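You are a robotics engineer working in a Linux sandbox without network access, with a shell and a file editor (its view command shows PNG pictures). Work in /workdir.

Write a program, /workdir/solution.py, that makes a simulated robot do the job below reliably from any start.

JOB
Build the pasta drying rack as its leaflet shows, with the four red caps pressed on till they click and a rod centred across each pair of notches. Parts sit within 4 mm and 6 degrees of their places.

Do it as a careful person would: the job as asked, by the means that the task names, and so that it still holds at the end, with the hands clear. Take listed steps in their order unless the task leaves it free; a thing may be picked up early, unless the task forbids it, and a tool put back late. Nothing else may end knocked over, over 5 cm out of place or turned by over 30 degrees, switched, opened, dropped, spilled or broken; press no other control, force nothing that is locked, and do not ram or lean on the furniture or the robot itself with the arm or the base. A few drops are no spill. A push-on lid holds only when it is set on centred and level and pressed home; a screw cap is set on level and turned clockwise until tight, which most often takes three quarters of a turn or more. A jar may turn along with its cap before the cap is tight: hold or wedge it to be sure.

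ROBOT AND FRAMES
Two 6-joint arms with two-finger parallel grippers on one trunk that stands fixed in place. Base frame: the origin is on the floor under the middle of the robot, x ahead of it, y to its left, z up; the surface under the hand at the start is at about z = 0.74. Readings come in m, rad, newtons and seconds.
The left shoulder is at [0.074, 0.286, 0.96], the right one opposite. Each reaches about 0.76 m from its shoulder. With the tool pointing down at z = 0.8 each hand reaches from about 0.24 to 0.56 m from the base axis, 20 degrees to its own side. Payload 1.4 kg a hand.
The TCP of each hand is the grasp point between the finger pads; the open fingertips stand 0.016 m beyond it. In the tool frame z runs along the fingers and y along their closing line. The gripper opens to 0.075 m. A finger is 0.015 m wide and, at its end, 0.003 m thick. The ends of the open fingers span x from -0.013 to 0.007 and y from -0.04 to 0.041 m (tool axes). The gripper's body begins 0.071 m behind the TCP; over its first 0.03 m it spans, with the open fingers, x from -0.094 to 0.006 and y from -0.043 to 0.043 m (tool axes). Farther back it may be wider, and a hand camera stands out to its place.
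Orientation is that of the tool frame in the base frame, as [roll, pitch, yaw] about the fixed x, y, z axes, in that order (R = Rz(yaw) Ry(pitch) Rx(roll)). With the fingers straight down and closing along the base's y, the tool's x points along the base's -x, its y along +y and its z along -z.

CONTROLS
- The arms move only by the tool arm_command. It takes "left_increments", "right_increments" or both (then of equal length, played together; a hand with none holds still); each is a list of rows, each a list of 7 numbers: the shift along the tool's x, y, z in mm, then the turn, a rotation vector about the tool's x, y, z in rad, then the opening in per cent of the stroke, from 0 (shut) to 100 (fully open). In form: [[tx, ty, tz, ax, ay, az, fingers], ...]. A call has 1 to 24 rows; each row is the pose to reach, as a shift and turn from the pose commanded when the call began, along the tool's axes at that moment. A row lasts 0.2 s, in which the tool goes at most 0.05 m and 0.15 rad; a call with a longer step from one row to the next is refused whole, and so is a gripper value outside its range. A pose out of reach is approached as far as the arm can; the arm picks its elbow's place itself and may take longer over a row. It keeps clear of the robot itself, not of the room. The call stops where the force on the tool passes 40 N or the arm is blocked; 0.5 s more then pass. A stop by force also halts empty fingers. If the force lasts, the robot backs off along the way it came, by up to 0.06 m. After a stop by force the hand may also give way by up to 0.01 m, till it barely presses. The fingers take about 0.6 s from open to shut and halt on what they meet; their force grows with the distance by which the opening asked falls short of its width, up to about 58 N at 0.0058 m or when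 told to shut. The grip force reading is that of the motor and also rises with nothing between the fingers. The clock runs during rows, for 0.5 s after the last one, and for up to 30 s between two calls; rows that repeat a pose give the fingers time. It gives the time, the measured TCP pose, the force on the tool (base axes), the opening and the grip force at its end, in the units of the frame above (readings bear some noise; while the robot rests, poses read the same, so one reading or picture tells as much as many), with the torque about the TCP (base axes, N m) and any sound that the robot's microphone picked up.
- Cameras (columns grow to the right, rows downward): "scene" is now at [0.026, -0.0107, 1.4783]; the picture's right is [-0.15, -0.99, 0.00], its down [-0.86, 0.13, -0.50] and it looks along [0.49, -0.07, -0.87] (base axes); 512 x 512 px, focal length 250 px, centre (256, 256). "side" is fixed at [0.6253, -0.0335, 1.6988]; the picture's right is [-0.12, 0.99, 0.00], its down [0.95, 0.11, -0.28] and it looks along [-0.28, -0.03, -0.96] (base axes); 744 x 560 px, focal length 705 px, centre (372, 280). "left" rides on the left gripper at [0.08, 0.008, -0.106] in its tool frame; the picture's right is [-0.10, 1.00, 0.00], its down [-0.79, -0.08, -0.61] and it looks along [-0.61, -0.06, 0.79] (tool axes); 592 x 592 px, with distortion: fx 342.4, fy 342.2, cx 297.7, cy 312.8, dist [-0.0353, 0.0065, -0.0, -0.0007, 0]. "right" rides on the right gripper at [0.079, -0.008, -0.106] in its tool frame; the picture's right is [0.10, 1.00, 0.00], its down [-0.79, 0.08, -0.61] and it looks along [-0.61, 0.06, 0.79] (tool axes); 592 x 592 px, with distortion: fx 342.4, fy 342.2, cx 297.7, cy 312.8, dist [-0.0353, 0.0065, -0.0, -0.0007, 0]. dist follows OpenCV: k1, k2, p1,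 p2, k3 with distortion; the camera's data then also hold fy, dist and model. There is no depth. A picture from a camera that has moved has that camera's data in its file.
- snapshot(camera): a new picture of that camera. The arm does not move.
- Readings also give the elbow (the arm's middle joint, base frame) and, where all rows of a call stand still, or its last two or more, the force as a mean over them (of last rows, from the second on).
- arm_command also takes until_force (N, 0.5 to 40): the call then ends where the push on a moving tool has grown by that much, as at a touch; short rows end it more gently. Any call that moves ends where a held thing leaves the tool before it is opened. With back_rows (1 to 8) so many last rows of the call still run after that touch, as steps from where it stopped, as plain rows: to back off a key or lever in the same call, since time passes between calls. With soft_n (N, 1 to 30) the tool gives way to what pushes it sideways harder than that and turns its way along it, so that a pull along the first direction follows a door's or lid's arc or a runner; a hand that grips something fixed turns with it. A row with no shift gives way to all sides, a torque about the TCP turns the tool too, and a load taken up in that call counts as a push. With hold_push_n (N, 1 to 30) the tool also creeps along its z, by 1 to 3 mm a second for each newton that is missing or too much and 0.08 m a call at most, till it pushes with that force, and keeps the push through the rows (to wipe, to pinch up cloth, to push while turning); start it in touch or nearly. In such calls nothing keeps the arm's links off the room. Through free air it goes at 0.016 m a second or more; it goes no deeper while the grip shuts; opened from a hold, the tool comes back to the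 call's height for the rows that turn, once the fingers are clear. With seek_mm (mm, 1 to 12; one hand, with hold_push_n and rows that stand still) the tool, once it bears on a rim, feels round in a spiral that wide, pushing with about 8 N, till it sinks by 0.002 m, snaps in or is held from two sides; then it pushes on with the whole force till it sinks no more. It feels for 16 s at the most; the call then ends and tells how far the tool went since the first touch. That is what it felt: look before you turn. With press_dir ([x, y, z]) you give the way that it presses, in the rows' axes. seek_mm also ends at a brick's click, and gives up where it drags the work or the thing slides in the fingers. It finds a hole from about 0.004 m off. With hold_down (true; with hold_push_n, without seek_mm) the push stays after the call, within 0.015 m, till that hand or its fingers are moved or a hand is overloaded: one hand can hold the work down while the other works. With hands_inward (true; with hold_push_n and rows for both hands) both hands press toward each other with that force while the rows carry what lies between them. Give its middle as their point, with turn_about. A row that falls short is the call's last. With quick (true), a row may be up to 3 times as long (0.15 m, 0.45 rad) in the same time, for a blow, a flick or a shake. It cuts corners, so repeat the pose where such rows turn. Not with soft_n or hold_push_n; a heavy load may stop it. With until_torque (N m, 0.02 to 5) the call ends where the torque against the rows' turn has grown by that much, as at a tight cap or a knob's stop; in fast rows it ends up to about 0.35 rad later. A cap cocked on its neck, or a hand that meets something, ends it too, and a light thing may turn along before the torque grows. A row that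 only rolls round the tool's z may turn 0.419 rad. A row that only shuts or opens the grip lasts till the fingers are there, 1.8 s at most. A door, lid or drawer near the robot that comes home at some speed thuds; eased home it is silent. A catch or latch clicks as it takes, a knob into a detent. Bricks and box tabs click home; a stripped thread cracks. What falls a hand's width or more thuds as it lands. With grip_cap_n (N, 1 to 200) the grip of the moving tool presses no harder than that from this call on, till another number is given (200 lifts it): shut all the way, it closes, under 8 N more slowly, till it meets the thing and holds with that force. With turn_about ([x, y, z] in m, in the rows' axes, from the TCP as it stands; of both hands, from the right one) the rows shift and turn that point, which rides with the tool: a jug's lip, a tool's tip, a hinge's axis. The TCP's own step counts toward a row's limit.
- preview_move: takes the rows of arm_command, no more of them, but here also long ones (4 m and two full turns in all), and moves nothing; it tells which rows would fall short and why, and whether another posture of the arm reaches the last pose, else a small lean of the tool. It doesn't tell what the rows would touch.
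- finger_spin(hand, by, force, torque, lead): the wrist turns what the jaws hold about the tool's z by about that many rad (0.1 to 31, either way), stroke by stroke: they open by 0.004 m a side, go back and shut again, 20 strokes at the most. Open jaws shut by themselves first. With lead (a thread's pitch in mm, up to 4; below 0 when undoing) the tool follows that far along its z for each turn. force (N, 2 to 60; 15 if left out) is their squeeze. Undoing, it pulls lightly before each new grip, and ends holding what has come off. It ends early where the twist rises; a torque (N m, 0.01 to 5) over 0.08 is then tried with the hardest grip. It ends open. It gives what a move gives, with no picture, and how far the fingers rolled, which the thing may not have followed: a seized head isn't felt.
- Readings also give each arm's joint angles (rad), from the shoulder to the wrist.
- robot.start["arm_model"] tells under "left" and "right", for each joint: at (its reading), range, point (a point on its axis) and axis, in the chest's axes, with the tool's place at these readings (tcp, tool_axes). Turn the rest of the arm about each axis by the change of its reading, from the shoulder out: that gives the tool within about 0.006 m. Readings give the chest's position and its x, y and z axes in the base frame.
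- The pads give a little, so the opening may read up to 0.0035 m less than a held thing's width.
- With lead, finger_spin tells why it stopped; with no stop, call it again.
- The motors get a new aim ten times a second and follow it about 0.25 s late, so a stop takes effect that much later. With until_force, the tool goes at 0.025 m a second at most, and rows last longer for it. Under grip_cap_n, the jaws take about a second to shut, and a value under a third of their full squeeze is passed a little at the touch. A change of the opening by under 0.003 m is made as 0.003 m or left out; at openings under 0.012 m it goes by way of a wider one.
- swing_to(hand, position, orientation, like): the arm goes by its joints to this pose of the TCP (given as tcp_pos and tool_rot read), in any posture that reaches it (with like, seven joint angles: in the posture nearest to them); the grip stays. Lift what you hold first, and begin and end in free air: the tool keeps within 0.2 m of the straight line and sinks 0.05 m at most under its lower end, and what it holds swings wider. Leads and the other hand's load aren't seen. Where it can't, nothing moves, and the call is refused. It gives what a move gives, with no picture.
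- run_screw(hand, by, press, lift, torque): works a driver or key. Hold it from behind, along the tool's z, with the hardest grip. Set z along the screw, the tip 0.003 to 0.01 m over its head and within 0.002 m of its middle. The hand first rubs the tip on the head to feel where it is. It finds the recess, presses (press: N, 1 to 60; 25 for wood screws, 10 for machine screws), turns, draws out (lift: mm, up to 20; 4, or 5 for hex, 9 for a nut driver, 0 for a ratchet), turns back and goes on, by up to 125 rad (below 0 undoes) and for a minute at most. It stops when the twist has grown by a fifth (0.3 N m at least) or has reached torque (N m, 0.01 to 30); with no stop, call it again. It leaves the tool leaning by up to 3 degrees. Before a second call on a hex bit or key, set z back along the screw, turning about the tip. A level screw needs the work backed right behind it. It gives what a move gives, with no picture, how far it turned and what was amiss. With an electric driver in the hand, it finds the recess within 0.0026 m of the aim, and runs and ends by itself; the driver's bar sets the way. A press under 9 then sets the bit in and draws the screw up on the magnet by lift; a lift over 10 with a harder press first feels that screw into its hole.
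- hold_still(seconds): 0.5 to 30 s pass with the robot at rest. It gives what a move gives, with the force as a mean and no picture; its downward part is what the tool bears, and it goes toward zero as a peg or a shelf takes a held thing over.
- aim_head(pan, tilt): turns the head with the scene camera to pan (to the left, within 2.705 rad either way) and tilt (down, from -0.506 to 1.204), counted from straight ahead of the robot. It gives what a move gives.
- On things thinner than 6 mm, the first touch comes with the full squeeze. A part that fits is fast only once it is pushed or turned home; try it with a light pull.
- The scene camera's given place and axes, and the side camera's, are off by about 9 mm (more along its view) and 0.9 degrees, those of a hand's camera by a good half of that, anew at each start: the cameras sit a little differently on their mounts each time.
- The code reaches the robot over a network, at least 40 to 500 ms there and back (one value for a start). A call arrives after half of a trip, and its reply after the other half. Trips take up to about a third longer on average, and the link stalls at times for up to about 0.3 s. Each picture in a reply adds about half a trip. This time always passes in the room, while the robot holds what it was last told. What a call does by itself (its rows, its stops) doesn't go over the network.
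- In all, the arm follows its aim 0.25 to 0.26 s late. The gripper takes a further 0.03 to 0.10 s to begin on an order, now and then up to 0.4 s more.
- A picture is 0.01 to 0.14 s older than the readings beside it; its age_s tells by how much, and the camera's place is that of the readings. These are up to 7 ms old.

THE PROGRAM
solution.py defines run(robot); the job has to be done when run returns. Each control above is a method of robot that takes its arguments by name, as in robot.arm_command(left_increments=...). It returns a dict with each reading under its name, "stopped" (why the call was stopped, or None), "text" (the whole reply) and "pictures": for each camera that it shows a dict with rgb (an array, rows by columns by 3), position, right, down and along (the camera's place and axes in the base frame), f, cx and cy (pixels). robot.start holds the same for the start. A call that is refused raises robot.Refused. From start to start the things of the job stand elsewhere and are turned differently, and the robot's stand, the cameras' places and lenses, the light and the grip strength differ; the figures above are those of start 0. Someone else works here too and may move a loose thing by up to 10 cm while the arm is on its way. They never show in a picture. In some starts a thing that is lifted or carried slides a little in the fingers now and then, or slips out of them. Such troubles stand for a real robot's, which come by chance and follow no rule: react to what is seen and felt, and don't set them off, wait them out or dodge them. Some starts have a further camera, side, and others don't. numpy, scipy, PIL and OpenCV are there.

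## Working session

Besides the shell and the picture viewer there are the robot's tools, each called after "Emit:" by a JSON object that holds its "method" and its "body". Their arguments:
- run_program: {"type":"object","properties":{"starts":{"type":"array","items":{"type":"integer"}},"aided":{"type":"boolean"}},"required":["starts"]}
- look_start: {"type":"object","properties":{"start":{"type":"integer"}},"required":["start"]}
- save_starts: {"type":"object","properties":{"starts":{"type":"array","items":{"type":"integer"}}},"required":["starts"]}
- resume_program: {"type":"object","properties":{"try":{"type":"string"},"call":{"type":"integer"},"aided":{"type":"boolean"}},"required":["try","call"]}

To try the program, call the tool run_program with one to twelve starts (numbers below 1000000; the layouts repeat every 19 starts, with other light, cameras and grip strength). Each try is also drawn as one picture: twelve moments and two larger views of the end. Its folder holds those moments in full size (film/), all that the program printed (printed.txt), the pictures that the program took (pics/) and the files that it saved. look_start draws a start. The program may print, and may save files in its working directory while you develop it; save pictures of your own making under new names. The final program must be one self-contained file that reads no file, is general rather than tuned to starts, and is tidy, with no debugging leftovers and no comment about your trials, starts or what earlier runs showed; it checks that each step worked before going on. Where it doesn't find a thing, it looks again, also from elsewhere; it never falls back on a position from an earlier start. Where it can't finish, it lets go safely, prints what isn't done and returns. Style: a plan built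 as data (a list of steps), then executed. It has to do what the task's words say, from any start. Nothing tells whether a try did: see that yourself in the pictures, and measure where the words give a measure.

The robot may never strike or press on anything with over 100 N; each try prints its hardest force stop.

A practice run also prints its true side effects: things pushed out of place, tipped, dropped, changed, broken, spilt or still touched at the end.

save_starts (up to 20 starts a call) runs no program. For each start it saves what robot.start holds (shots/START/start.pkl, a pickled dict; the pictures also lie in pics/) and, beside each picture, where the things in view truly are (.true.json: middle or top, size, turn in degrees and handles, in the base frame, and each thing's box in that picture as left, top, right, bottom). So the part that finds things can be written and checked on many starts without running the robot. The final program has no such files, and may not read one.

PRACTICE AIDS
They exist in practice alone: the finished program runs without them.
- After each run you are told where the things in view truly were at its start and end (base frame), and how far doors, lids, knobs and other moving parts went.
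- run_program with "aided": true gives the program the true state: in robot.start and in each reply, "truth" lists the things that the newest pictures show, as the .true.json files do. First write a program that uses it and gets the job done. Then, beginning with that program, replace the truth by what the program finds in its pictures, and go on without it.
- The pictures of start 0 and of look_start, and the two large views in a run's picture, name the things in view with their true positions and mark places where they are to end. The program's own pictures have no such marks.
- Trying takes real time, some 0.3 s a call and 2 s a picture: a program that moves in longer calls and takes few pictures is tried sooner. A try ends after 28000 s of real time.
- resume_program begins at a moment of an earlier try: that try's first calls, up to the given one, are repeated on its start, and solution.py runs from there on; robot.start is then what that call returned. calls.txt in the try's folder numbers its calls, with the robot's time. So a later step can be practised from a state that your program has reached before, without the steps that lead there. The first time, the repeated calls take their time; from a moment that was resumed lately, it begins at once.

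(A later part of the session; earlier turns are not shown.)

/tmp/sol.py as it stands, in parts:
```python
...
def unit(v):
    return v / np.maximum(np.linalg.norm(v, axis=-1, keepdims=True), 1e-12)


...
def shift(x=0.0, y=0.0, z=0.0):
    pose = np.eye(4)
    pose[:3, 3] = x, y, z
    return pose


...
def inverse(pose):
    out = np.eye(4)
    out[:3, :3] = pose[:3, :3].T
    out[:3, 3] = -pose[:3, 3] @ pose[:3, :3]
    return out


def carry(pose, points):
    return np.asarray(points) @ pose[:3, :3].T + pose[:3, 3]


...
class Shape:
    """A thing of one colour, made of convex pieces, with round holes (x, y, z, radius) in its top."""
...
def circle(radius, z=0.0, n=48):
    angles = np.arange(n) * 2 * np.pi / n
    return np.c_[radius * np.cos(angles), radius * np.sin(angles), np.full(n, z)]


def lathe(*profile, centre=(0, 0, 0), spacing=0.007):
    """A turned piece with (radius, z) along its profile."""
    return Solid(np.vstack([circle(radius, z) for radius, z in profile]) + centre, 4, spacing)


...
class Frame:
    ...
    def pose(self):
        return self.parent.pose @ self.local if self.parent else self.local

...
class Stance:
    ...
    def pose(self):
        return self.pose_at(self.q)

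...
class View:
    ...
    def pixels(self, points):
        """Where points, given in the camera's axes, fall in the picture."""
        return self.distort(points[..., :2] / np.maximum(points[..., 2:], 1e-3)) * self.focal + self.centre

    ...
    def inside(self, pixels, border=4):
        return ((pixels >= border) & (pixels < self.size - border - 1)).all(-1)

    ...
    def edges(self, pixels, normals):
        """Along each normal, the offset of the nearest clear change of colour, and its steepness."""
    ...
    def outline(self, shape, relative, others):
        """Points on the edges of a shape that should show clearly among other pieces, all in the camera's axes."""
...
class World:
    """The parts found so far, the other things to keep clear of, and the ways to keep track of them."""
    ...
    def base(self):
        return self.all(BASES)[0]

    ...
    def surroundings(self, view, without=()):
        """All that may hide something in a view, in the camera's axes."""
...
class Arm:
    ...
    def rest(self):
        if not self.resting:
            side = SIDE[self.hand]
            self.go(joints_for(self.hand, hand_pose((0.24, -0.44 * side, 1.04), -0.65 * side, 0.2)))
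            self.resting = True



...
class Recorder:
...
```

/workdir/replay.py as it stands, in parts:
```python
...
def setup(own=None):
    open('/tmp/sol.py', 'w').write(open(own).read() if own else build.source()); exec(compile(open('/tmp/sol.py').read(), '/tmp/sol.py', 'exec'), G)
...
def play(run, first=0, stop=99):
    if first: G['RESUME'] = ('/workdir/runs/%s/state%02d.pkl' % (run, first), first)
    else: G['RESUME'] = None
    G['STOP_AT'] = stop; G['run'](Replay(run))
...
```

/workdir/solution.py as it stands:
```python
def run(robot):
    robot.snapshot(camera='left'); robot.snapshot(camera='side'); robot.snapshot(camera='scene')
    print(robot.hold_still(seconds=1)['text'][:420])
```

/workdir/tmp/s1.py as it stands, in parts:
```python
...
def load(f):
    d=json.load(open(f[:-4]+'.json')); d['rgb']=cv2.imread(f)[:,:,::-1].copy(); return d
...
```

```bash
cd /workdir && cat src/i_handle.py src/x_dev.py src/y_steps.py src/z_plan.py src/zz_dev.py
```

```text
# ---------------------------------------------------------------- taking and setting parts

# How far things may shift: on the table, in the closing fingers, in the shut fingers, and when they are let go.
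NUDGE = np.array([0.004, 0.004, 1e-4, 1e-4, 1e-4, 0.03])
CLOSING = np.array([0.001, 0.002, 0.001, 0.015, 0.015, 0.02])
SLIDING = np.array([0.003, 0.0005, 0.004, 0.005, 0.06, 0.005])
RELEASE = np.array([0.002, 0.002, 0.002, 0.02, 0.02, 0.02])
PLAY = {'post': [0, 0, 0, 0.008, 0.008, 0], 'rail': [0.001, 0.001, 0, 0.008, 0, 0.008],
        'cap': [0.001, 0.001, 0, 0.008, 0.008, 0], 'rod': [0, 0.001, 0.001, 0.008, 0, 0]}
HOVER = 0.004


def seat_pose(world, seat, height=0.0):
    """The pose of a part in its seat, or so high above it, by where the things that bear it stand now."""
    keys = np.array(HANDLING[seat.kind.name].keys)
    marks = np.array([carry(world.seated[name].pose, point + height * UP) for name, point in seat.marks])
    pose = world.base.pose @ seat.place
    have, want = pose[:3, :3] @ unit(keys[1] - keys[0]), unit(marks[1] - marks[0])
    pose = twist(np.r_[0, 0, 0, np.cross(have, want)]) @ pose
    return shift(*(marks - carry(pose, keys)).mean(0)) @ pose


def key_misses(part, pose):
    """How far a part's key points are from where they would be at a pose."""
    keys = HANDLING[part.kind.name].keys
    return carry(part.pose, keys) - carry(pose, keys)


def about_pads(part, sigma):
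    """Shifts and turns of a held part about the finger pads, in the part's own axes."""
    return adjoint(inverse(part.local) @ shift(-0.003, 0, 0.006)) * sigma


def home_in(arm, look, goal, points, tolerance):
    """Creeps down to the pose goal(), looking after each step, till some points of the tool's frame are over their
    places within the tolerance."""
    for steps in range(16):
        look()
        miss = carry(arm.pose, points) - carry(goal(), points)
        height = miss[:, 2].min()
        note('  miss', mm(miss))  #dev
        if np.linalg.norm(miss[:, :2], axis=1).max() < tolerance * max(1, steps / 7) and -0.003 < height < 0.004:
            return
        arm.steer(shift(z=max(height - 0.005, 0) if height > -0.002 else 0.006) @ goal(), points, height > 0)
    raise Trouble(f'the {arm.hand} arm does not settle')


def take(arm, part, grip, spin):
    """Grips a part and lifts it clear."""
    handling, world, pads = HANDLING[part.kind.name], arm.world, [[0, 0, 0.01]]

    def grasp(height):
        return shift(z=height) @ part.pose @ turn(2, spin) @ grip

    def look(hidden_will_do=True):
        seen = world.track(arm.picture(), part, np.multiply(part.kind.sigma, 1.0))
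        if not (seen or seen is None and hidden_will_do):
            world.parts.remove(part)
            raise Trouble(f'the {part.kind.name} is not where it was')

    arm.grip = handling.opening
    arm.travel(arm.readings_for(grasp(handling.wait)))
    look(False)
    arm.glide(grasp(handling.aim + 0.007))
    home_in(arm, look, lambda: grasp(handling.aim), pads, 0.0015)
    arm.steer(grasp(0.004), pads)
    arm.steer(grasp(0), pads)
    note('  at grasp', mm(arm.pose[:3, 3] - grasp(0)[:3, 3]))  #dev
    look()
    note('  at grasp', mm(arm.pose[:3, 3] - grasp(0)[:3, 3]))  #dev
    arm.set_grip(0)
    note('  shut', mm(arm.opening), mm(arm.pose[:3, 3] - grasp(0)[:3, 3]))  #dev
    if abs(arm.opening - handling.width + 0.0015) > 0.002:
        raise Trouble(f'the fingers shut to {arm.opening:.4f} m on the {part.kind.name}')
    arm.load = part
    part.hand_over(arm.stance, np.zeros(6))
    part.loosen(about_pads(part, CLOSING))
    arm.glide(shift(z=handling.wait) @ arm.pose)
    see_load(arm, arm.picture())


def see_load(arm, view):
    part = arm.load
    before = part.local  #dev
    seen = arm.world.track(view, part, about_pads(part, SLIDING))
    note('  load', seen, mm(untwist(inverse(shift(-0.003, 0, 0.006)) @ part.local @ inverse(before) @ shift(-0.003, 0, 0.006))), 'opening', mm(arm.opening))  #dev
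    if arm.opening < HANDLING[part.kind.name].width / 2:
        arm.load = None
        arm.world.parts.remove(part)
        raise Trouble(f'the {part.kind.name} has slipped out')


def tie_down(world, part):
    """Takes in that a seated part's key points meet the things that bear it."""
    for name, point in part.seat.marks:
        mark = carry(world.seated[name].pose, point)
        key = min(HANDLING[part.kind.name].keys, key=lambda key: np.linalg.norm(carry(part.pose, key) - mark))
        world.belief.tie(part, key, world.seated[name], point, np.array([0.003 if part.kind is RODS else 3e-4, 3e-4, 3e-4]))


def allow_play(world):
    """The rack is loosely jointed, and settles a little differently each time that it is touched."""
    seated = [part for part in world.parts if part.seat]
    for part in seated:
        part.loosen(PLAY[part.kind.name])
    for part in seated:
        tie_down(world, part)


def press(arm, goal, height, forces):
    """Presses the load straight down with growing force, till it clicks."""
    lead, arm.heard = arm.aim - arm.q, ''
    for force in forces:
        aim = arm.readings_for(goal(max(height() - 0.002, -0.001))) + lead + arm.yield_to(force, arm.load.pose[:3, 3])
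        arm.command(np.linspace(arm.aim, aim, 4)[1:])
        note('  pressed', force, mm(arm.pose[:3, 3] - goal(0)[:3, 3]), Recorder.current.last[arm.hand + '_force'], [l for l in Recorder.current.last['text'].splitlines() if not l.startswith(('left', 'right', 'clock', 'chest', 'head'))])  #dev
        if 'click' in arm.heard:
            break
    arm.command(np.linspace(arm.aim, arm.q + lead, int(force / 4) + 2)[1:])
    return 'click' in arm.heard


def set_in(arm, seat):
    """Carries the load to its seat and lowers it in."""
    part, world = arm.load, arm.world
    handling = HANDLING[part.kind.name]
    score, spin = best_spin(arm, Scene(world.pieces([part])), seat_pose(world, seat), inverse(part.local), handling,
                            handling.depth + 0.02)
    if score == -np.inf:
        raise Trouble(f'the {arm.hand} arm does not reach the seat')

    def goal(height):
        return seat_pose(world, seat, height) @ turn(2, spin) @ inverse(part.local)

    def misses():
        return key_misses(part, seat_pose(world, seat) @ turn(2, spin))

    def height():
        return misses()[:, 2].max()

    def points():
        return carry(part.local, handling.keys)

    def look():
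        view = arm.picture()
        seen = [world.track(view, world.base, NUDGE)]
        seen += [world.track(view, other) for other in world.seated.values() if other is not world.base]
        note('  rack', ''.join({None: '.', True: 'o', False: 'X'}[s] for s in seen))  #dev
        see_load(arm, view)

    def goes_in():
        if part.kind is CAPS:
            arm.steer(goal(handling.depth - 0.003), points(), False)
            return press(arm, goal, height, range(6, 37, 5))
        arm.steer(goal(handling.depth - 0.011), points(), False)
        look()
        note('  entered', mm(misses()))  #dev
        if height() > handling.depth - 0.004:
            return False
        arm.steer(goal(-0.001), points(), False)
        press(arm, goal, height, [3])
        return True

    arm.travel(arm.readings_for(goal(handling.depth + 0.03)))
    allow_play(world)
    look()
    for peck in range(6):
        arm.glide(goal(handling.depth + HOVER + 0.012), 0.008)
        home_in(arm, look, lambda: goal(handling.depth + HOVER), points(), 0.0008)
        if goes_in():
            break
        allow_play(world)
    else:
        raise Trouble(f'the {part.kind.name} does not go in')
    allow_play(world)
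    look()
    note('  seated', mm(misses()))  #dev
    arm.relax()
    arm.load = None
    part.hand_over(world.base, RELEASE)
    arm.set_grip(handling.opening)
    arm.glide(shift(z=handling.wait) @ arm.pose)
    allow_play(world)
    view = arm.picture()
    seen = [world.track(view, world.base, NUDGE)] + [world.track(view, other) for other in [*world.seated.values(), part][1:]]
    note('  left', seen[-1], mm(misses()))  #dev
    part.seat, world.seated[seat.name] = seat, part
    tie_down(world, part)
    truth_check(world, [part])  #dev


def lay_down(arm, spot):
    """Carries the load to a spot and leaves it lying there."""
    part, world = arm.load, arm.world
    handling = HANDLING[part.kind.name]
    spot = spot @ turn(2, best_spin(arm, Scene(world.pieces([part])), spot, inverse(part.local), handling,
                                    handling.wait)[1])

    def goal(height):
        return shift(z=height) @ spot @ inverse(part.local)

    def look():
        view = arm.picture()
        world.track(view, world.base, NUDGE)
        see_load(arm, view)

    points = carry(part.local, handling.keys)
    arm.travel(arm.readings_for(goal(handling.wait)))
    look()
    arm.glide(goal(0.018))
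    home_in(arm, look, lambda: goal(0.008), points, 0.003)
    arm.steer(goal(-0.002), points, False)
    note('  laid', mm(key_misses(part, spot)))  #dev
    arm.load = None
    part.put(None, spot, part.kind.sigma)
    arm.set_grip(handling.opening)
    arm.glide(shift(z=handling.wait) @ arm.pose)
    if not world.track(arm.picture(), part):
        world.parts.remove(part)
        raise Trouble(f'the {part.kind.name} does not lie where it was put')
    truth_check(world, [part])  #dev

import pickle, time, os, io, sys, traceback
np.set_printoptions(precision=4, suppress=True, linewidth=220)
RESUME = None
STOP_AT = 99
NOTES = []
VERBOSE = int(os.environ.get("V", 0))
class Recorder:
    current = None
    def __init__(self, robot):
        self.robot, self.start, self.Refused, self.log = robot, robot.start, robot.Refused, []
        self.count = 0; self.offline = type(robot).__name__ == 'Replay'
        self.keep('start', {}, robot.start); Recorder.current = self; self.last = robot.start; self.truth = robot.start.get('truth')
    def keep(self, name, args, r):
        d = {k: v for k, v in r.items() if k != 'pictures'}
        d['pics'] = {c: {k: v for k, v in p.items() if k != 'rgb'} for c, p in r.get('pictures', {}).items()}
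        self.log.append((name, args, d))
    def __getattr__(self, name):
        def call(**args):
            r = getattr(self.robot, name)(**args); self.keep(name, args, r); self.count += 1; self.last = r
            self.truth = r.get('truth', self.truth)
            return r
        return call
def note(*a):
    def f(x):
        if isinstance(x, (float, np.floating)): return '%.4g' % x
        return str(x)
    line = '[%d] ' % (Recorder.current.count if Recorder.current else 0) + ' '.join(map(f, a))
    NOTES.append(line)
    if Recorder.current.offline: print(line, flush=True)
def describe(c): return '%s %.2f %s tilt %d spin %.2f' % (c.arm.hand, c.score, mm(c.part.pose[:3, 3]), round(np.degrees(np.arctan2((c.part.kind.rest @ c.grip)[0, 2], -(c.part.kind.rest @ c.grip)[2, 2]))), c.spin) + (' end' if c.part.kind is RODS and c.grip[2, 3] < -0.05 else '')
def mm(v): return (np.asarray(v) * 1000).round(1).tolist()
def named():
    g = globals(); out = {k: v for k, v in g.items() if isinstance(v, (Shape, Kind, Seat)) or (isinstance(v, type) and v.__module__ == Shape.__module__)}
    out.update({'SEAT%d' % k: s for k, s in enumerate(SEATS)}); out.update({'FINGER%d' % s: FINGERS[s] for s in FINGERS}); return out
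def flush(robot):
    if robot.offline: return
    open('notes.txt', 'w').write('\n'.join(NOTES) + '\n'); pickle.dump(robot.log, open('log.pkl', 'wb'))
class Halt(BaseException): pass
def checkpoint(robot, world, number, step):
    names = named()
    if world is None:
        class U(pickle.Unpickler):
            def persistent_load(self, k): return robot if k == 'robot' else names[k]
        world, count = U(open(RESUME[0], 'rb')).load(); robot.count = count
    note('=====', number, step.text if step else 'end', 'clock', [l[2]['clock'] for l in robot.log if 'clock' in l[2]][-1], 'cpu', time.process_time())
    if not robot.offline:
        ids = {id(v): k for k, v in names.items()}; ids[id(robot)] = 'robot'
        class P(pickle.Pickler):
            def persistent_id(self, o): return ids.get(id(o))
        with open('state%02d.pkl' % number, 'wb') as f: P(f).dump((world, robot.count))
    flush(robot)
    if number >= STOP_AT: raise Halt()
    return world

def truth_check(world, parts=None):
    T = Recorder.current.truth
    if not T: return
    T = T['things'] if isinstance(T, dict) else T
    tb = [x for x in T if x['name'] == 'rack base']
    M = shift(*tb[0]['centre'][:2]) @ turn(2, np.radians((tb[0]['yaw'] + 180) % 180 - 90)) @ BASES.rest @ inverse(world.base.pose) if tb else np.eye(4)
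    out = []
    for p in parts or world.parts[1:]:
        c = carry(M @ p.pose, [0, 0, {'post': 0.081, 'rod': 0, 'rail': 0.011, 'cap': 0.0105, 'base': -0.014}[p.kind.name]])
        out.append(p.kind.name + str(mm(min([c - x['centre'] for x in T], key=np.linalg.norm))))
    note('truth', *out)

# ---------------------------------------------------------------- the steps

# A seat has its part's pose on the base and, for each key point of the part, the thing and the point that it meets.
Seat = namedtuple('Seat', 'name kind place marks')
CORNER_NAMES = dict(zip(('far left', 'far right', 'near left', 'near right'), CORNERS))
SEATS = (
    [Seat(f'{name} post', POSTS, shift(x, y), [('base', [x, y, z]) for z in (-TENON, 0.02)])
     for name, (x, y) in CORNER_NAMES.items()]
    + [Seat(f'{row} rail', RAILS, shift(x, 0, POST_BODY),
            [(f'{row} {end} post', [0, 0, POST_BODY]) for end in ('right', 'left')])
       for row, x in (('far', HOLE_X), ('near', -HOLE_X))]
    + [Seat(f'{name} cap', CAPS, shift(x, y, POST_BODY + RAIL_HEIGHT),
            [(f'{name} post', [0, 0, POST_BODY + RAIL_HEIGHT + z]) for z in (0, 0.01)])
       for name, (x, y) in CORNER_NAMES.items()]
    + [Seat(f'rod {number}', RODS, shift(0, y, POST_BODY + NOTCH_FLOOR + ROD_RADIUS) @ turn(1, np.pi / 2),
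            [(f'{row} rail', [0, y, NOTCH_FLOOR + ROD_RADIUS]) for row in ('near', 'far')])
       for number, y in enumerate(NOTCHES, 1)])


def seats_for(kind):
    return [seat for seat in SEATS if seat.kind is kind]


def loose(world, kind):
    return [part for part in world.all(kind) if not part.seat]


def seat_holds(world, pieces, seat):
    return holds(world, pieces, seat.kind, world.base.pose @ seat.place, HANDLING[seat.kind.name].depth + 0.02)[0]


def foresee(world, seat, without):
    """The pieces that will stand about when it comes to a seat, but for the rails that lie loose now."""
    filled = itertools.takewhile(lambda other: other is not seat and other.kind is not CAPS, SEATS)
    return world.pieces(world.all(POSTS) + world.all(RAILS) + [without]) + [
        (other.kind.shape, world.base.pose @ other.place) for other in filled]


def within_reach(world, part, later, there, rise=None):
    here = holds(world, later + [(part.shape, part.pose)], part.kind, part.pose, rise)
    return choose_grasp(world, part, here, there).score > AWKWARD


def lay_over(world, part, later, there, spots=None):
    """Moves a part to a spot from which it is more easily taken on. Tells whether there was such a spot."""
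    now = world.pieces([part])
    _, choice, spot = choose_layover(world, part, spots or free_spots(world, now, part.kind), now, later, there)
    if not choice or np.linalg.norm((spot - part.pose)[:3, 3]) < 0.01:
        return False
    note(' layover', describe(choice), mm(spot[:3, 3]))  #dev
    take(*choice[1:])
    lay_down(choice.arm, spot)
    return True


def clear_caps(world):
    """Fetches the caps that the rack would stand in the way of."""
    seat = seats_for(CAPS)[-1]
    for cap in loose(world, CAPS):
        later = foresee(world, seat, cap)
        there = seat_holds(world, later, seat)
        if not within_reach(world, cap, later, there, 0.15):
            lay_over(world, cap, later, there)


def clear_rails(world):
    """Moves the rails out from under the trunk, if the posts would stand in the way of doing that later."""
    first, second = sorted(loose(world, RAILS), key=lambda rail: -rail.pose[0, 3])
    laters = [foresee(world, seat, None) for seat in seats_for(RAILS)]
    far, near = ((later, seat_holds(world, later, seat)) for later, seat in zip(laters, seats_for(RAILS)))
    if within_reach(world, first, *far) and (within_reach(world, second, *near) or choose_layover(
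            world, second, free_spots(world, laters[1], RAILS), laters[1], *near)[0] > 2 * AWKWARD):
        return
    if first.pose[2, 3] < TABLE_Z + BASE_HEIGHT / 2:
        lay_over(world, first, *far, [world.base.pose @ shift(x) for x in (0, -0.015)])
    for _ in range(3):
        if within_reach(world, second, *near) or not lay_over(world, second, *near):
            break


def fit_part(world, seat):
    """Takes a loose part of the seat's kind and sets it in the seat."""
    for _ in range(3):
        pieces = world.pieces()
        there = seat_holds(world, pieces, seat)
        choices = [choose_grasp(world, part, holds(world, pieces, part.kind, part.pose), there)
                   for part in loose(world, seat.kind)]
        choices.sort(key=lambda choice: -choice.score)
        if choices[0].score > AWKWARD or seat.kind not in (RAILS, CAPS) or not any(
                lay_over(world, choice.part, world.pieces([choice.part]), there) for choice in choices):
            break
    if choices[0].score == -np.inf:
        raise Trouble(f'no arm can bring a {seat.kind.name} there')
    note(' choice', describe(choices[0]))  #dev
    take(*choices[0][1:])
    set_in(choices[0].arm, seat)

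# ---------------------------------------------------------------- the plan

Step = namedtuple('Step', 'text action arguments attempts')


def make_plan():
    return [Step('find the parts', survey, (), 3),
            Step('bring the caps within reach', clear_caps, (), 1),
            Step('bring the rails within reach', clear_rails, (), 1),
            *(Step(f'fit the {seat.name}', fit_part, (seat,), 1) for seat in SEATS)]


def wake(robot):
    """The world with both arms in it, each lifted a little and told where it is."""
    world = World()
    world.arms = {hand: Arm(robot, world, hand) for hand in SIDE}
    for arm in world.arms.values():
        arm.swing(arm.q - [0, 0.2, 0, 0, 0, 0])
    return world


def carry_out(world, step):
    for attempt in range(step.attempts):
        try:
            step.action(world, *step.arguments)
            return True
        except Trouble as trouble:
            print(f'{step.text}: {trouble}')
            note('TROUBLE', step.text, trouble)  #dev
    return False


def run(robot):
    robot = Recorder(robot)  #dev
    plan = make_plan()
    world = wake(robot) if not RESUME else None
    for number, step in enumerate(plan):
        if RESUME and number < RESUME[1]: continue  #dev
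        world = checkpoint(robot, world, number, step)  #dev
        if not carry_out(world, step):
            print('Not done:', '; '.join(left.text for left in plan[number:]))
            break
    checkpoint(robot, world, len(plan), None)  #dev

real_run = run
def run(robot):
    try:
        real_run(robot)
    except Halt:
        pass
    except Exception:
        note(traceback.format_exc()); print(traceback.format_exc()[-700:])
    flush(Recorder.current)
```

```bash
cd /workdir && cat tmp/t.py; cat tmp/ld.py; cat replay.py; cat tmp/pic.py; cat tmp/n.sh; ls runs; ls runs/017* runs/018* | head -60
```

```text
import sys,os,pickle; sys.path.insert(0,'/workdir'); import replay,cv2; replay.setup('/workdir/runs/016_start0/solution.py'); G=replay.G; globals().update({k:v for k,v in G.items() if k!='__name__'})
G['note']=lambda *a:None
sl=G['see_load']; D=[]; V={}
def f(arm,view):
    sl(arm,view); n=Recorder.current.count; W=arm.world
    if arm.load.kind is CAPS and n>=366 and n not in (372,386,394,402,418,426):
        T=Recorder.current.truth; T=T['things'] if isinstance(T,dict) else T
        c=[x for x in T if x['name']=='post cap' and x['centre'][2]>0.9][0]
        M=shift(0.454,-0.064)@BASES.rest@inverse(W.base.pose); cam=inverse(M@view.pose)
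        D.append(np.r_[carry(cam,c['centre']),cam[:3,2]]); V[n]=view
G['see_load']=f
replay.play('016_start0',9,10)
D=np.array(D); print(D.mean(0),D.std(0),len(D))
pickle.dump((D.mean(0),[v.picture for v in V.values()]),open('/workdir/tmp/capfit.pkl','wb'))
im=np.mean([v.rgb for v in V.values()],0); c,up=D.mean(0)[:3],unit(D.mean(0)[3:]); v=V[366]
S=12; big=cv2.resize((255*(im[...,::-1]/255)**0.6).astype('uint8'),None,fx=S,fy=S,interpolation=cv2.INTER_CUBIC)
x=unit(np.cross([0,0,1.],up)); P=np.eye(4); P[:3,:3]=np.c_[x,np.cross(up,x),up]; P[:3,3]=c-0.0104*up
b2=big.copy()
for r,z in ((0.011,0),(0.011,0.018),(0.0005,0.0208)):
    for a in v.pixels(carry(P,circle(r,z,90))): cv2.circle(b2,tuple(((a+0.5)*S).astype(int)),2,(0,255,0),-1)
cv2.imwrite('/workdir/tmp/m.png',np.hstack([b[240*S:325*S,268*S:335*S] for b in (big,b2)]))
import sys; sys.path.insert(0,'/workdir'); import replay; replay.setup(); globals().update({k:v for k,v in replay.G.items() if k!='__name__'})
def load_state(run,step):
    r=Recorder(replay.Replay(run)); replay.G['RESUME']=('/workdir/runs/%s/state%02d.pkl'%(run,step),step); return checkpoint(r,None,step,None)
def gaps(arm,q,opening,load=None,without=()):
    out=[]; tool=arm.stance.pose_at(q); names={id(v):k for k,v in named().items()}
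    for sh,po in arm_pieces(arm.hand,arm.stance.true_joints(q),opening,tool)+([(load[0],tool@load[1])] if load else []):
        for s2,p2 in arm.obstacles(without).pieces:
            g=Scene([(s2,p2)]).gap(carry(po,sh.skin))
            if g<0.025: out.append((round(g*1000),names.get(id(sh)),names.get(id(s2)),p2[:3,3].round(2).tolist()))
    return sorted(out,key=lambda o:o[0])
"""replay.py RUN [from step] [stop step] : runs the present source on the replies recorded in a run.  env OV=n1,n2 saves overlays"""
import sys, os, glob, json, pickle, cv2
sys.path.insert(0, '/workdir'); import build
G = {'__name__': 'sol'}
def setup(own=None):
    open('/tmp/sol.py', 'w').write(open(own).read() if own else build.source()); exec(compile(open('/tmp/sol.py').read(), '/tmp/sol.py', 'exec'), G)
class Replay:
    class Refused(Exception): pass
    def __init__(self, run):
        self.dir = '/workdir/runs/' + run; self.log = pickle.load(open(self.dir + '/log.pkl', 'rb'))
        self.files = sorted(glob.glob(self.dir + '/pics/*.png'), key=lambda f: int(os.path.basename(f).split('_')[0])); self.first = int(open(self.dir + '/notes.txt').readline().split(']')[0][1:]) if 'RESUME = None' not in open(self.dir + '/solution.py').read() else 0
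        snaps = [k for k, l in enumerate(self.log) if k and l[2]['pics']]; files = self.files[len(self.files) - len(snaps):]; self.file = dict(zip(snaps, files))
        self.start = self.reply(0)
    def reply(self, k):
        r = dict(self.log[k][2]); r['pictures'] = {c: dict(p) for c, p in r['pics'].items()}
        if k in self.file:
            for p in r['pictures'].values(): p['rgb'] = cv2.imread(self.file[k])[:, :, ::-1].copy()
        return r
    def __getattr__(self, name):
        def call(**a):
            k = G['Recorder'].current.count + 1 - self.first
            if k >= len(self.log) or self.log[k][0] != name: print('DIVERGED at', k + self.first, name); raise G['Halt']()
            return self.reply(k)
        return call
def overlay(W, view, parts=None, scale=2):
    np = G['np']; inverse, carry = G['inverse'], G['carry']
    im = cv2.resize((255 * (view.rgb[..., ::-1] / 255) ** 0.6).astype('uint8'), None, fx=scale, fy=scale, interpolation=cv2.INTER_CUBIC)
    for p in parts or W.parts:
        rel = inverse(view.pose) @ p.pose; o = view.outline(p.shape, rel, W.surroundings(view, [p]))
        if not len(o.points): continue
        px = view.pixels(carry(rel, o.points)); off, st = view.edges(px, o.normals); c = view.parts_colours(px + o.normals * off[:, None], o)
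        for a, e, s, k in zip(px, off, st, c):
            col = (0, 255, 0) if abs(e) < 0.8 and s > 2.5 and k > 0.2 else (255, 255, 0) if abs(e) < 0.8 and s > 2.5 else (255, 0, 255)
            cv2.circle(im, tuple(((a + 0.5) * scale * 16 - 8).astype(int)), int(14 * scale ** 0.3), col, -1, cv2.LINE_AA, 4)
    return im
def play(run, first=0, stop=99):
    if first: G['RESUME'] = ('/workdir/runs/%s/state%02d.pkl' % (run, first), first)
    else: G['RESUME'] = None
    G['STOP_AT'] = stop; G['run'](Replay(run))
def hook(wanted):
    track = G['World'].track
    def tracked(self, view, part, *a, **k):
        r = track(self, view, part, *a, **k); n = G['Recorder'].current.count
        if n in wanted: cv2.imwrite('/workdir/tmp/ov%d.png' % n, overlay(self, view, scale=int(os.environ.get('SC', 2))))
        return r
    G['World'].track = tracked
if __name__ == '__main__':
    setup('/workdir/runs/%s/solution.py' % sys.argv[1] if os.environ.get('OWN') else None)
    if os.environ.get('OV'): hook([int(x) for x in os.environ['OV'].split(',')])
    play(sys.argv[1], *map(int, sys.argv[2:]))
"""pic.py RUN cols size gamma  n:cx,cy,r ...  (n = my call count)"""
import sys,subprocess; sys.path.insert(0,'/workdir'); import replay
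r=replay.Replay(sys.argv[1]); a=[]
for x in sys.argv[5:]:
    n,b=(x.split(':')+['296,296,296'])[:2]; k=int(n)-r.first; k=max(j for j in r.file if j<=k); a.append(r.file[k]+':'+b)
subprocess.run(['python3','/workdir/tmp/crop.py','/workdir/tmp/m.png',*sys.argv[2:5],*a])
#!/bin/bash
# n.sh RUN [grep-v pattern]
grep -v -E "steer|${2:-zzzz}" /workdir/runs/$1/notes.txt | tr -d ',' | sed 's/\.0\b//g; s/  */ /g; s/opening.*//' | cut -c1-150 | awk '{n=$1; if(n==p){$1=""; printf " |%s",$0} else {printf "\n%s",$0}; p=n}'; echo
002_start9
003_start9
004_start0
004_start19
004_start3
004_start8
005_start3
006_start3
007_start3
008_start0
008_start8
009_start0
010_start0
011_start0
012_start0
013_start0
014_start0
015_start0
016_start0
017_start0
018_start0
runs/017_start0:
calls.txt
film
film.png
log.pkl
notes.txt
pics
printed.txt
solution.py
state09.pkl
state19.pkl

runs/018_start0:
calls.txt
film
film.png
pics
printed.txt
solution.py
```

```bash
cd /workdir && bash tmp/n.sh 017_start0 | cut -c1-260 | head -70; python3 tmp/t.py; cat shots/0/pics/*side*.true.json | python3 -c "
import json,sys
d=json.load(sys.stdin); d=d['things'] if isinstance(d,dict) else d
for x in d:
    if 'cap' in x['name']: print(x)
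"
```

```text
[336] ===== 9 fit the far left cap clock 454.9 cpu 0.4735 | choice left -0.84 [281.7 -225.9 739.8] tilt 32 spin 5.06
[346] miss [[-0.6 1.3 7.4]]
[348] miss [[0.4 -0.9 4.4]]
[350] miss [[-0.1 1.6 -0.1]]
[352] miss [[0 1.8 0.2]]
[354] miss [[1.2 -0.6 1.7]]
[356] at grasp [1 -3.5 1.4]
[357] at grasp [2.4 -3.2 1.7]
[358] shut 20 [2.3 -2.5 0.9]
[360] load True [0.2 0.9 0.1 3.2 10.1 2.9] 
[364] rack ooo..o. | load True [0 -0.1 0.1 -2.7 -0.4 6.6]
[366] rack ooo..o. | load True [0 -0.1 0 -1.3 0.7 6.2] | miss [[-0.3 -0.4 8.3] [-0.3 -0.5 8.3]]
[368] rack ooo..o. | load True [-0 -0 0 -0.1 1.6 3.5] | miss [[0.2 0 3.4] [0.2 0 3.4]]
[370] pressed 6 [-0 1.7 8.5] [-2.8 1.3 3.4] []
[371] pressed 11 [-0.8 1 7.8] [2.5 -2.2 11.8] []
[372] pressed 16 [-2.4 2.1 5.9] [1.7 -1.2 15.6] []
[373] pressed 21 [-3.6 3 3] [1.6 -1.6 20.5] []
[374] pressed 26 [-3.8 2.9 -1.5] [1.2 -0.4 23.6] []
[375] ['stops so far: 1' 'stopped in row 3 (left hand): the arm was blocked; the commanded pose is now the measured one'] clock: 505.6
[376] TROUBLE fit the far left cap the left arm was stopped: stopped in row 3 (left hand): the arm was blocked; the commanded pose is now the measured | ===== 19 end clock 506.4 cpu 4.697
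fit the far left cap: the cap does not go in
Not done: fit the far left cap; fit the far right cap; fit the near left cap; fit the near right cap; fit the rod 1; fit the rod 2; fit the rod 3; fit the rod 4; fit the rod 5; fit the rod 6
[ 0.0017 -0.0125  0.136   0.0472  0.9369 -0.3463] [0.0003 0.0003 0.0003 0.0058 0.0022 0.0057] 25
{'name': 'post cap', 'centre': [0.233, -0.236, 0.75], 'size': [0.022, 0.022, 0.021], 'yaw': 161.0, 'tilt': 0, 'foot_top_z': [0.74, 0.761], 'box': [259, 178, 275, 197]}
{'name': 'post cap', 'centre': [0.282, -0.227, 0.75], 'size': [0.022, 0.022, 0.021], 'yaw': 61.0, 'tilt': 0, 'foot_top_z': [0.74, 0.761], 'box': [259, 210, 276, 229]}
{'name': 'post cap', 'centre': [0.249, -0.303, 0.75], 'size': [0.022, 0.022, 0.021], 'yaw': 89.0, 'tilt': 0, 'foot_top_z': [0.74, 0.761], 'box': [220, 185, 228, 202]}
```

View /workdir/tmp/m.png

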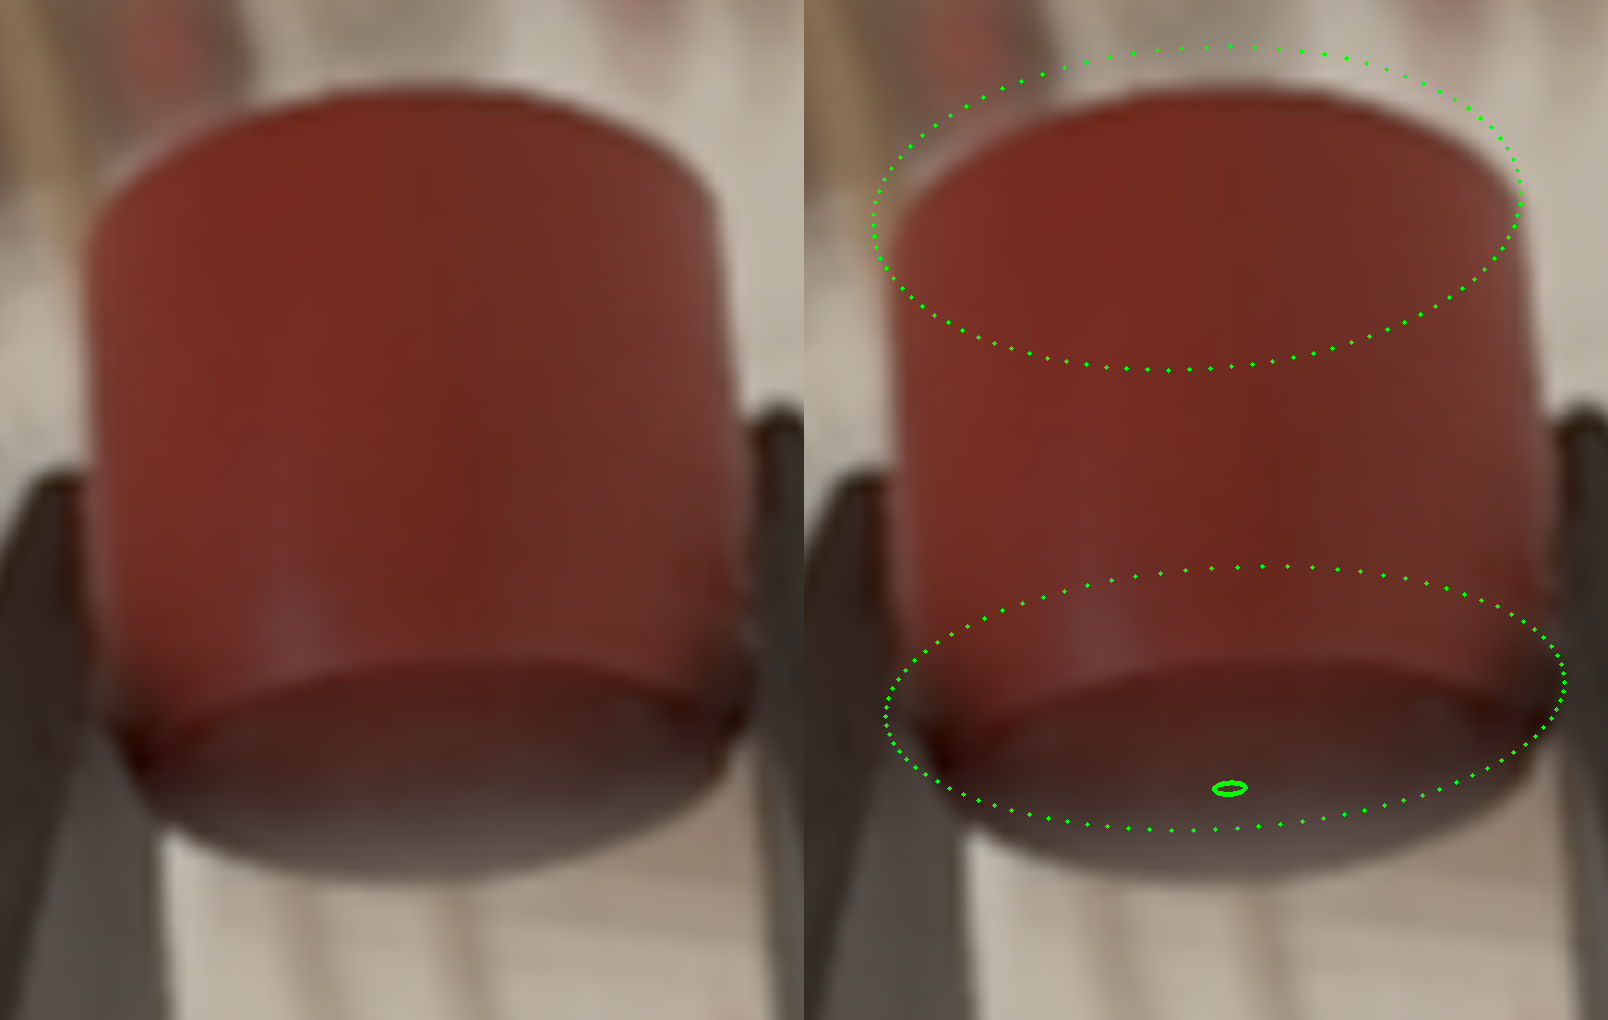

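```bash
cd /workdir && cat tmp/crop.py; cat > tmp/t2.py <<'E'
import sys,os,pickle; sys.path.insert(0,'/workdir'); import replay,cv2; replay.setup('/workdir/runs/016_start0/solution.py'); G=replay.G; globals().update({k:v for k,v in G.items() if k!='__name__'})
G['note']=lambda *a:None
tr=World.track; out=[]
def f(self,view,part,*a,**k):
    r=tr(self,view,part,*a,**k); n=Recorder.current.count
    if part.kind is CAPS and n<362:
        for c in self.all(CAPS):
            px=view.pixels(carry(inverse(view.pose)@c.pose,[0,0,0.01])); d=carry(inverse(view.pose)@c.pose,[0,0,0.01])
            if view.inside(px,30): print(n,px.round(),d.round(3),np.degrees(np.arcsin(unit(view.pose[:3,3]-c.pose[:3,3])[2])).round())
    return r
World.track=f
replay.play('016_start0',9,10)
E
python3 tmp/t2.py
```

```text
import sys,numpy as np
from PIL import Image, ImageDraw
# crop.py out cols size gamma  file:cx,cy,r ...
out=sys.argv[1]; cols=int(sys.argv[2]); S=int(sys.argv[3]); g=float(sys.argv[4]); fs=sys.argv[5:]
W=Image.new('RGB',(S*cols,S*((len(fs)+cols-1)//cols)))
for k,f in enumerate(fs):
    n,b=f.split(':'); cx,cy,r=map(int,b.split(','))
    a=np.asarray(Image.open(n).convert('RGB').crop((cx-r,cy-r,cx+r,cy+r)))/255.
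    i=Image.fromarray((a**g*255).astype('uint8')).resize((S,S),Image.BICUBIC)
    ImageDraw.Draw(i).text((3,3),f.split('/')[-1],fill=(255,255,0))
    W.paste(i,(S*(k%cols),S*(k//cols)))
W.save(out)
344 [302. 168.] [ 0.002 -0.068  0.159] 45.0
344 [193. 167.] [-0.047 -0.066  0.155] 45.0
344 [222. 246.] [-0.049 -0.043  0.22 ] 33.0
346 [299. 231.] [ 0.001 -0.035  0.149] 36.0
346 [182. 233.] [-0.049 -0.034  0.144] 35.0
346 [215. 296.] [-0.05  -0.01   0.209] 25.0
348 [300. 247.] [ 0.001 -0.029  0.149] 34.0
348 [184. 248.] [-0.048 -0.027  0.145] 34.0
348 [217. 307.] [-0.049 -0.003  0.21 ] 24.0
350 [303. 265.] [ 0.002 -0.021  0.149] 32.0
350 [186. 266.] [-0.047 -0.02   0.145] 31.0
350 [218. 320.] [-0.048  0.005  0.21 ] 22.0
352 [302. 243.] [ 0.002 -0.03   0.149] 35.0
352 [185. 244.] [-0.048 -0.029  0.145] 34.0
352 [218. 304.] [-0.049 -0.005  0.21 ] 24.0
354 [301. 245.] [ 0.002 -0.029  0.148] 35.0
354 [183. 245.] [-0.048 -0.028  0.143] 34.0
354 [217. 306.] [-0.049 -0.004  0.208] 24.0
356 [302. 259.] [ 0.002 -0.023  0.146] 32.0
356 [183. 260.] [-0.048 -0.022  0.142] 32.0
356 [217. 316.] [-0.049  0.002  0.207] 22.0
359 [302. 282.] [ 0.002 -0.013  0.143] 29.0
359 [179. 284.] [-0.048 -0.011  0.138] 28.0
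359 [215. 334.] [-0.049  0.013  0.203] 20.0
fit the far left cap: the cap does not go in
Not done: fit the far left cap; fit the far right cap; fit the near left cap; fit the near right cap; fit the rod 1; fit the rod 2; fit the rod 3; fit the rod 4; fit the rod 5; fit the rod 6
```

```bash
cd /workdir && python3 tmp/pic.py 016_start0 3 520 0.6 345:302,168,42 345:193,167,42 345:222,246,32 357:302,259,42 357:183,260,42 357:217,316,32
```

```text
(no output)
```

View /workdir/tmp/m.png

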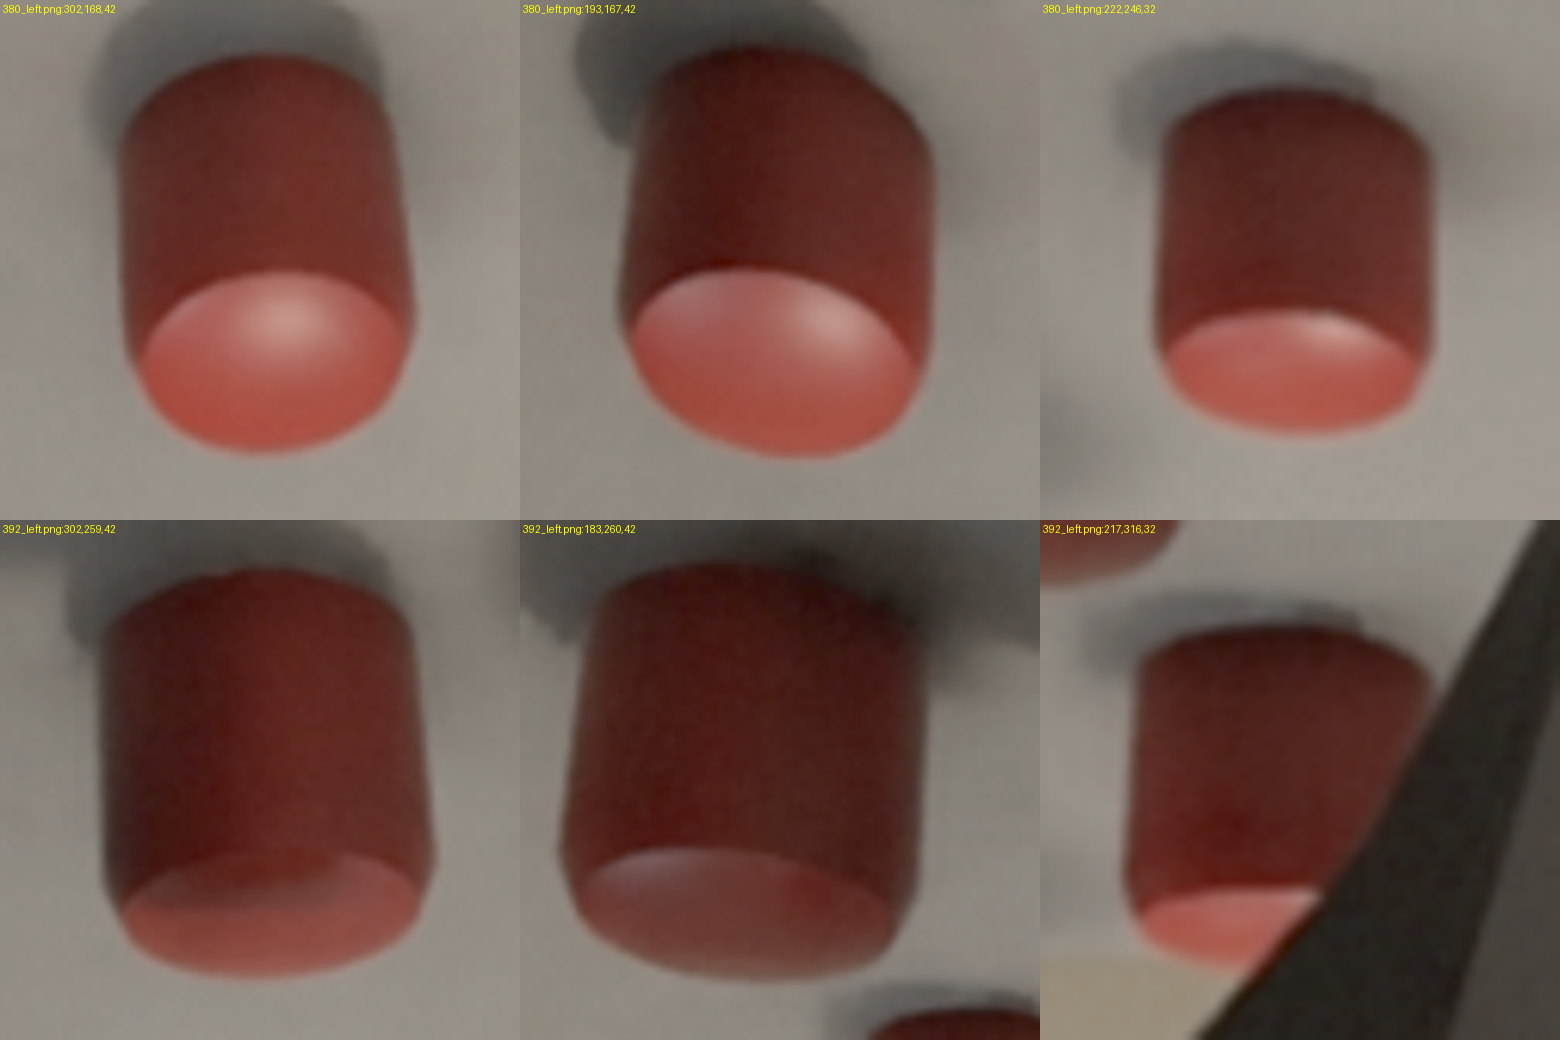

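```bash
cd /workdir && cat > tmp/t2.py <<'E'
import sys,os,pickle; sys.path.insert(0,'/workdir'); import replay,cv2; replay.setup('/workdir/runs/016_start0/solution.py'); G=replay.G; globals().update({k:v for k,v in G.items() if k!='__name__'})
from scipy.optimize import least_squares
G['note']=lambda *a:None
tr=World.track; S=[]
def f(self,view,part,*a,**k):
    r=tr(self,view,part,*a,**k); n=Recorder.current.count
    if part.kind is CAPS and n<370:
        T=Recorder.current.truth; T=T['things'] if isinstance(T,dict) else T
        M=shift(0.454,-0.064)@BASES.rest@inverse(self.base.pose)
        for c in self.all(CAPS):
            rel=inverse(view.pose)@c.pose; px=view.pixels(carry(rel,[0,0,0.01]))
            t=min([x['centre'] for x in T if x['name']=='post cap'],key=lambda t:np.linalg.norm(t-c.pose[:3,3]))
            if view.inside(px,30) and rel[2,3]<0.17: S.append((n,view,rel,self.surroundings(view,[c]),carry(inverse(M@view.pose),t)))
    return r
World.track=f
replay.play('016_start0',9,10)
def shape(p):
    z1,r2,z2,H=p
    dome=[(r2*np.cos(a),z2+(H-z2)*np.sin(a)) for a in (0.5,0.9,1.3)] if MODE else [(r2*s,z2+(H-z2)*(1-s*s)) for s in (0.7,0.35)]
    return np.vstack([circle(r,z,180) for r,z in [(0.011,0),(0.011,z1),(r2,z2)]+dome]), Shape(RED,[lathe((0.011,0),(0.011,z1),(r2,z2),*dome)])
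for MODE in (0,1):
  p=np.array([0.015,0.0098,0.0185,0.0206]); D=np.zeros((len(S),3))
  for it in range(4):
    E=[]
    for (n,v,rel,oth,t),d in zip(S,D):
        r=shift(*d)@rel; o=v.outline(shape(p)[1],r,oth); px=v.pixels(carry(r,o.points)); off,st=v.edges(px,o.normals)
        E.append(((px+o.normals*off[:,None])[st>4],o.normals[st>4]))
    def res(x):
        pts=shape(x[:4]/1000)[0]; out=[]
        for (n,v,rel,oth,t),d,(e,nn) in zip(S,x[4:].reshape(-1,3)/1000,E):
            P=v.pixels(carry(shift(*d)@rel,pts)); out.append((e*nn).sum(1)-(nn@P.T).max(1))
        return np.concatenate(out)
    r=least_squares(res,np.r_[p,D.ravel()]*1000,loss='soft_l1',f_scale=0.3,diff_step=1e-3,max_nfev=12); p=r.x[:4]/1000; D=r.x[4:].reshape(-1,3)/1000
    print(MODE,p*1000,np.median(np.abs(r.fun)),r.cost)
for (n,v,rel,oth,t),d in zip(S,D):
    c=carry(shift(*d)@rel,[0,0,p[3]/2]); print(n,mm(c),'err',mm(c-t),'scale',round(np.linalg.norm(t)/np.linalg.norm(c),3))
E
python3 tmp/t2.py
```

```text
fit the far left cap: the cap does not go in
Not done: fit the far left cap; fit the far right cap; fit the near left cap; fit the near right cap; fit the rod 1; fit the rod 2; fit the rod 3; fit the rod 4; fit the rod 5; fit the rod 6
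0 [15.2686 10.1225 18.7927 20.6   ] 0.32056400657729966 201.15828157610818
0 [15.6105  9.7426 19.2671 12.1949] 0.1401138345639339 109.45169082208945
0 [16.1337  9.6379 19.4848 12.1949] 0.10977424919300915 37.66419464612545
0 [16.3234  9.6093 19.4954 16.278 ] 0.1066336729293198 34.82004537121076
1 [14.8478  9.7985 19.1237 20.792 ] 0.18130953996942978 153.06526103396044
1 [15.4747 10.0119 19.13   20.7732] 0.13381316119004794 68.30534364241448
1 [15.7991  9.7244 19.3364 20.7225] 0.10707380853664006 32.99647279851467
1 [16.1385  9.7153 19.3606 20.7262] 0.0951811367525579 30.031809293053943
344 [2.5, -67.2, 160.3] err [-0.8, -0.0, 0.4] scale 0.998
344 [-47.8, -65.9, 155.4] err [-1.5, -0.1, -0.5] scale 1.0
346 [0.8, -34.2, 148.9] err [-0.9, 0.6, -0.4] scale 1.003
346 [-49.6, -32.8, 144.1] err [-1.7, 0.4, -1.2] scale 1.004
348 [1.4, -27.5, 148.4] err [-0.9, 0.8, -1.8] scale 1.013
348 [-49.0, -26.4, 143.9] err [-1.7, 0.6, -2.4] scale 1.012
350 [2.5, -19.6, 146.7] err [-0.9, 0.7, -3.0] scale 1.021
350 [-47.8, -18.7, 142.2] err [-1.6, 0.6, -3.7] scale 1.021
352 [2.0, -28.6, 145.9] err [-0.9, 0.9, -3.8] scale 1.026
352 [-48.3, -27.7, 141.3] err [-1.6, 0.9, -4.6] scale 1.026
354 [1.8, -27.7, 144.3] err [-0.9, 1.0, -4.0] scale 1.028
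354 [-48.6, -26.7, 139.7] err [-1.6, 0.9, -4.8] scale 1.028
356 [2.1, -21.3, 142.0] err [-0.9, 1.0, -4.7] scale 1.034
356 [-48.3, -20.4, 137.8] err [-1.6, 0.9, -5.2] scale 1.03
359 [1.8, -11.6, 138.3] err [-1.0, 0.7, -5.0] scale 1.037
359 [-48.5, -10.4, 133.7] err [-1.6, 0.6, -5.8] scale 1.035
362 [2.2, -11.6, 137.6] err [-1.3, 1.4, -3.9] scale 1.029
362 [-50.7, -51.4, 151.6] err [-1.8, 1.6, -4.0] scale 1.021
366 [2.2, -11.6, 137.8] err [-0.1, 0.4, 2.2] scale 0.985
368 [2.1, -11.6, 137.4] err [0.2, 0.6, 2.2] scale 0.984
```

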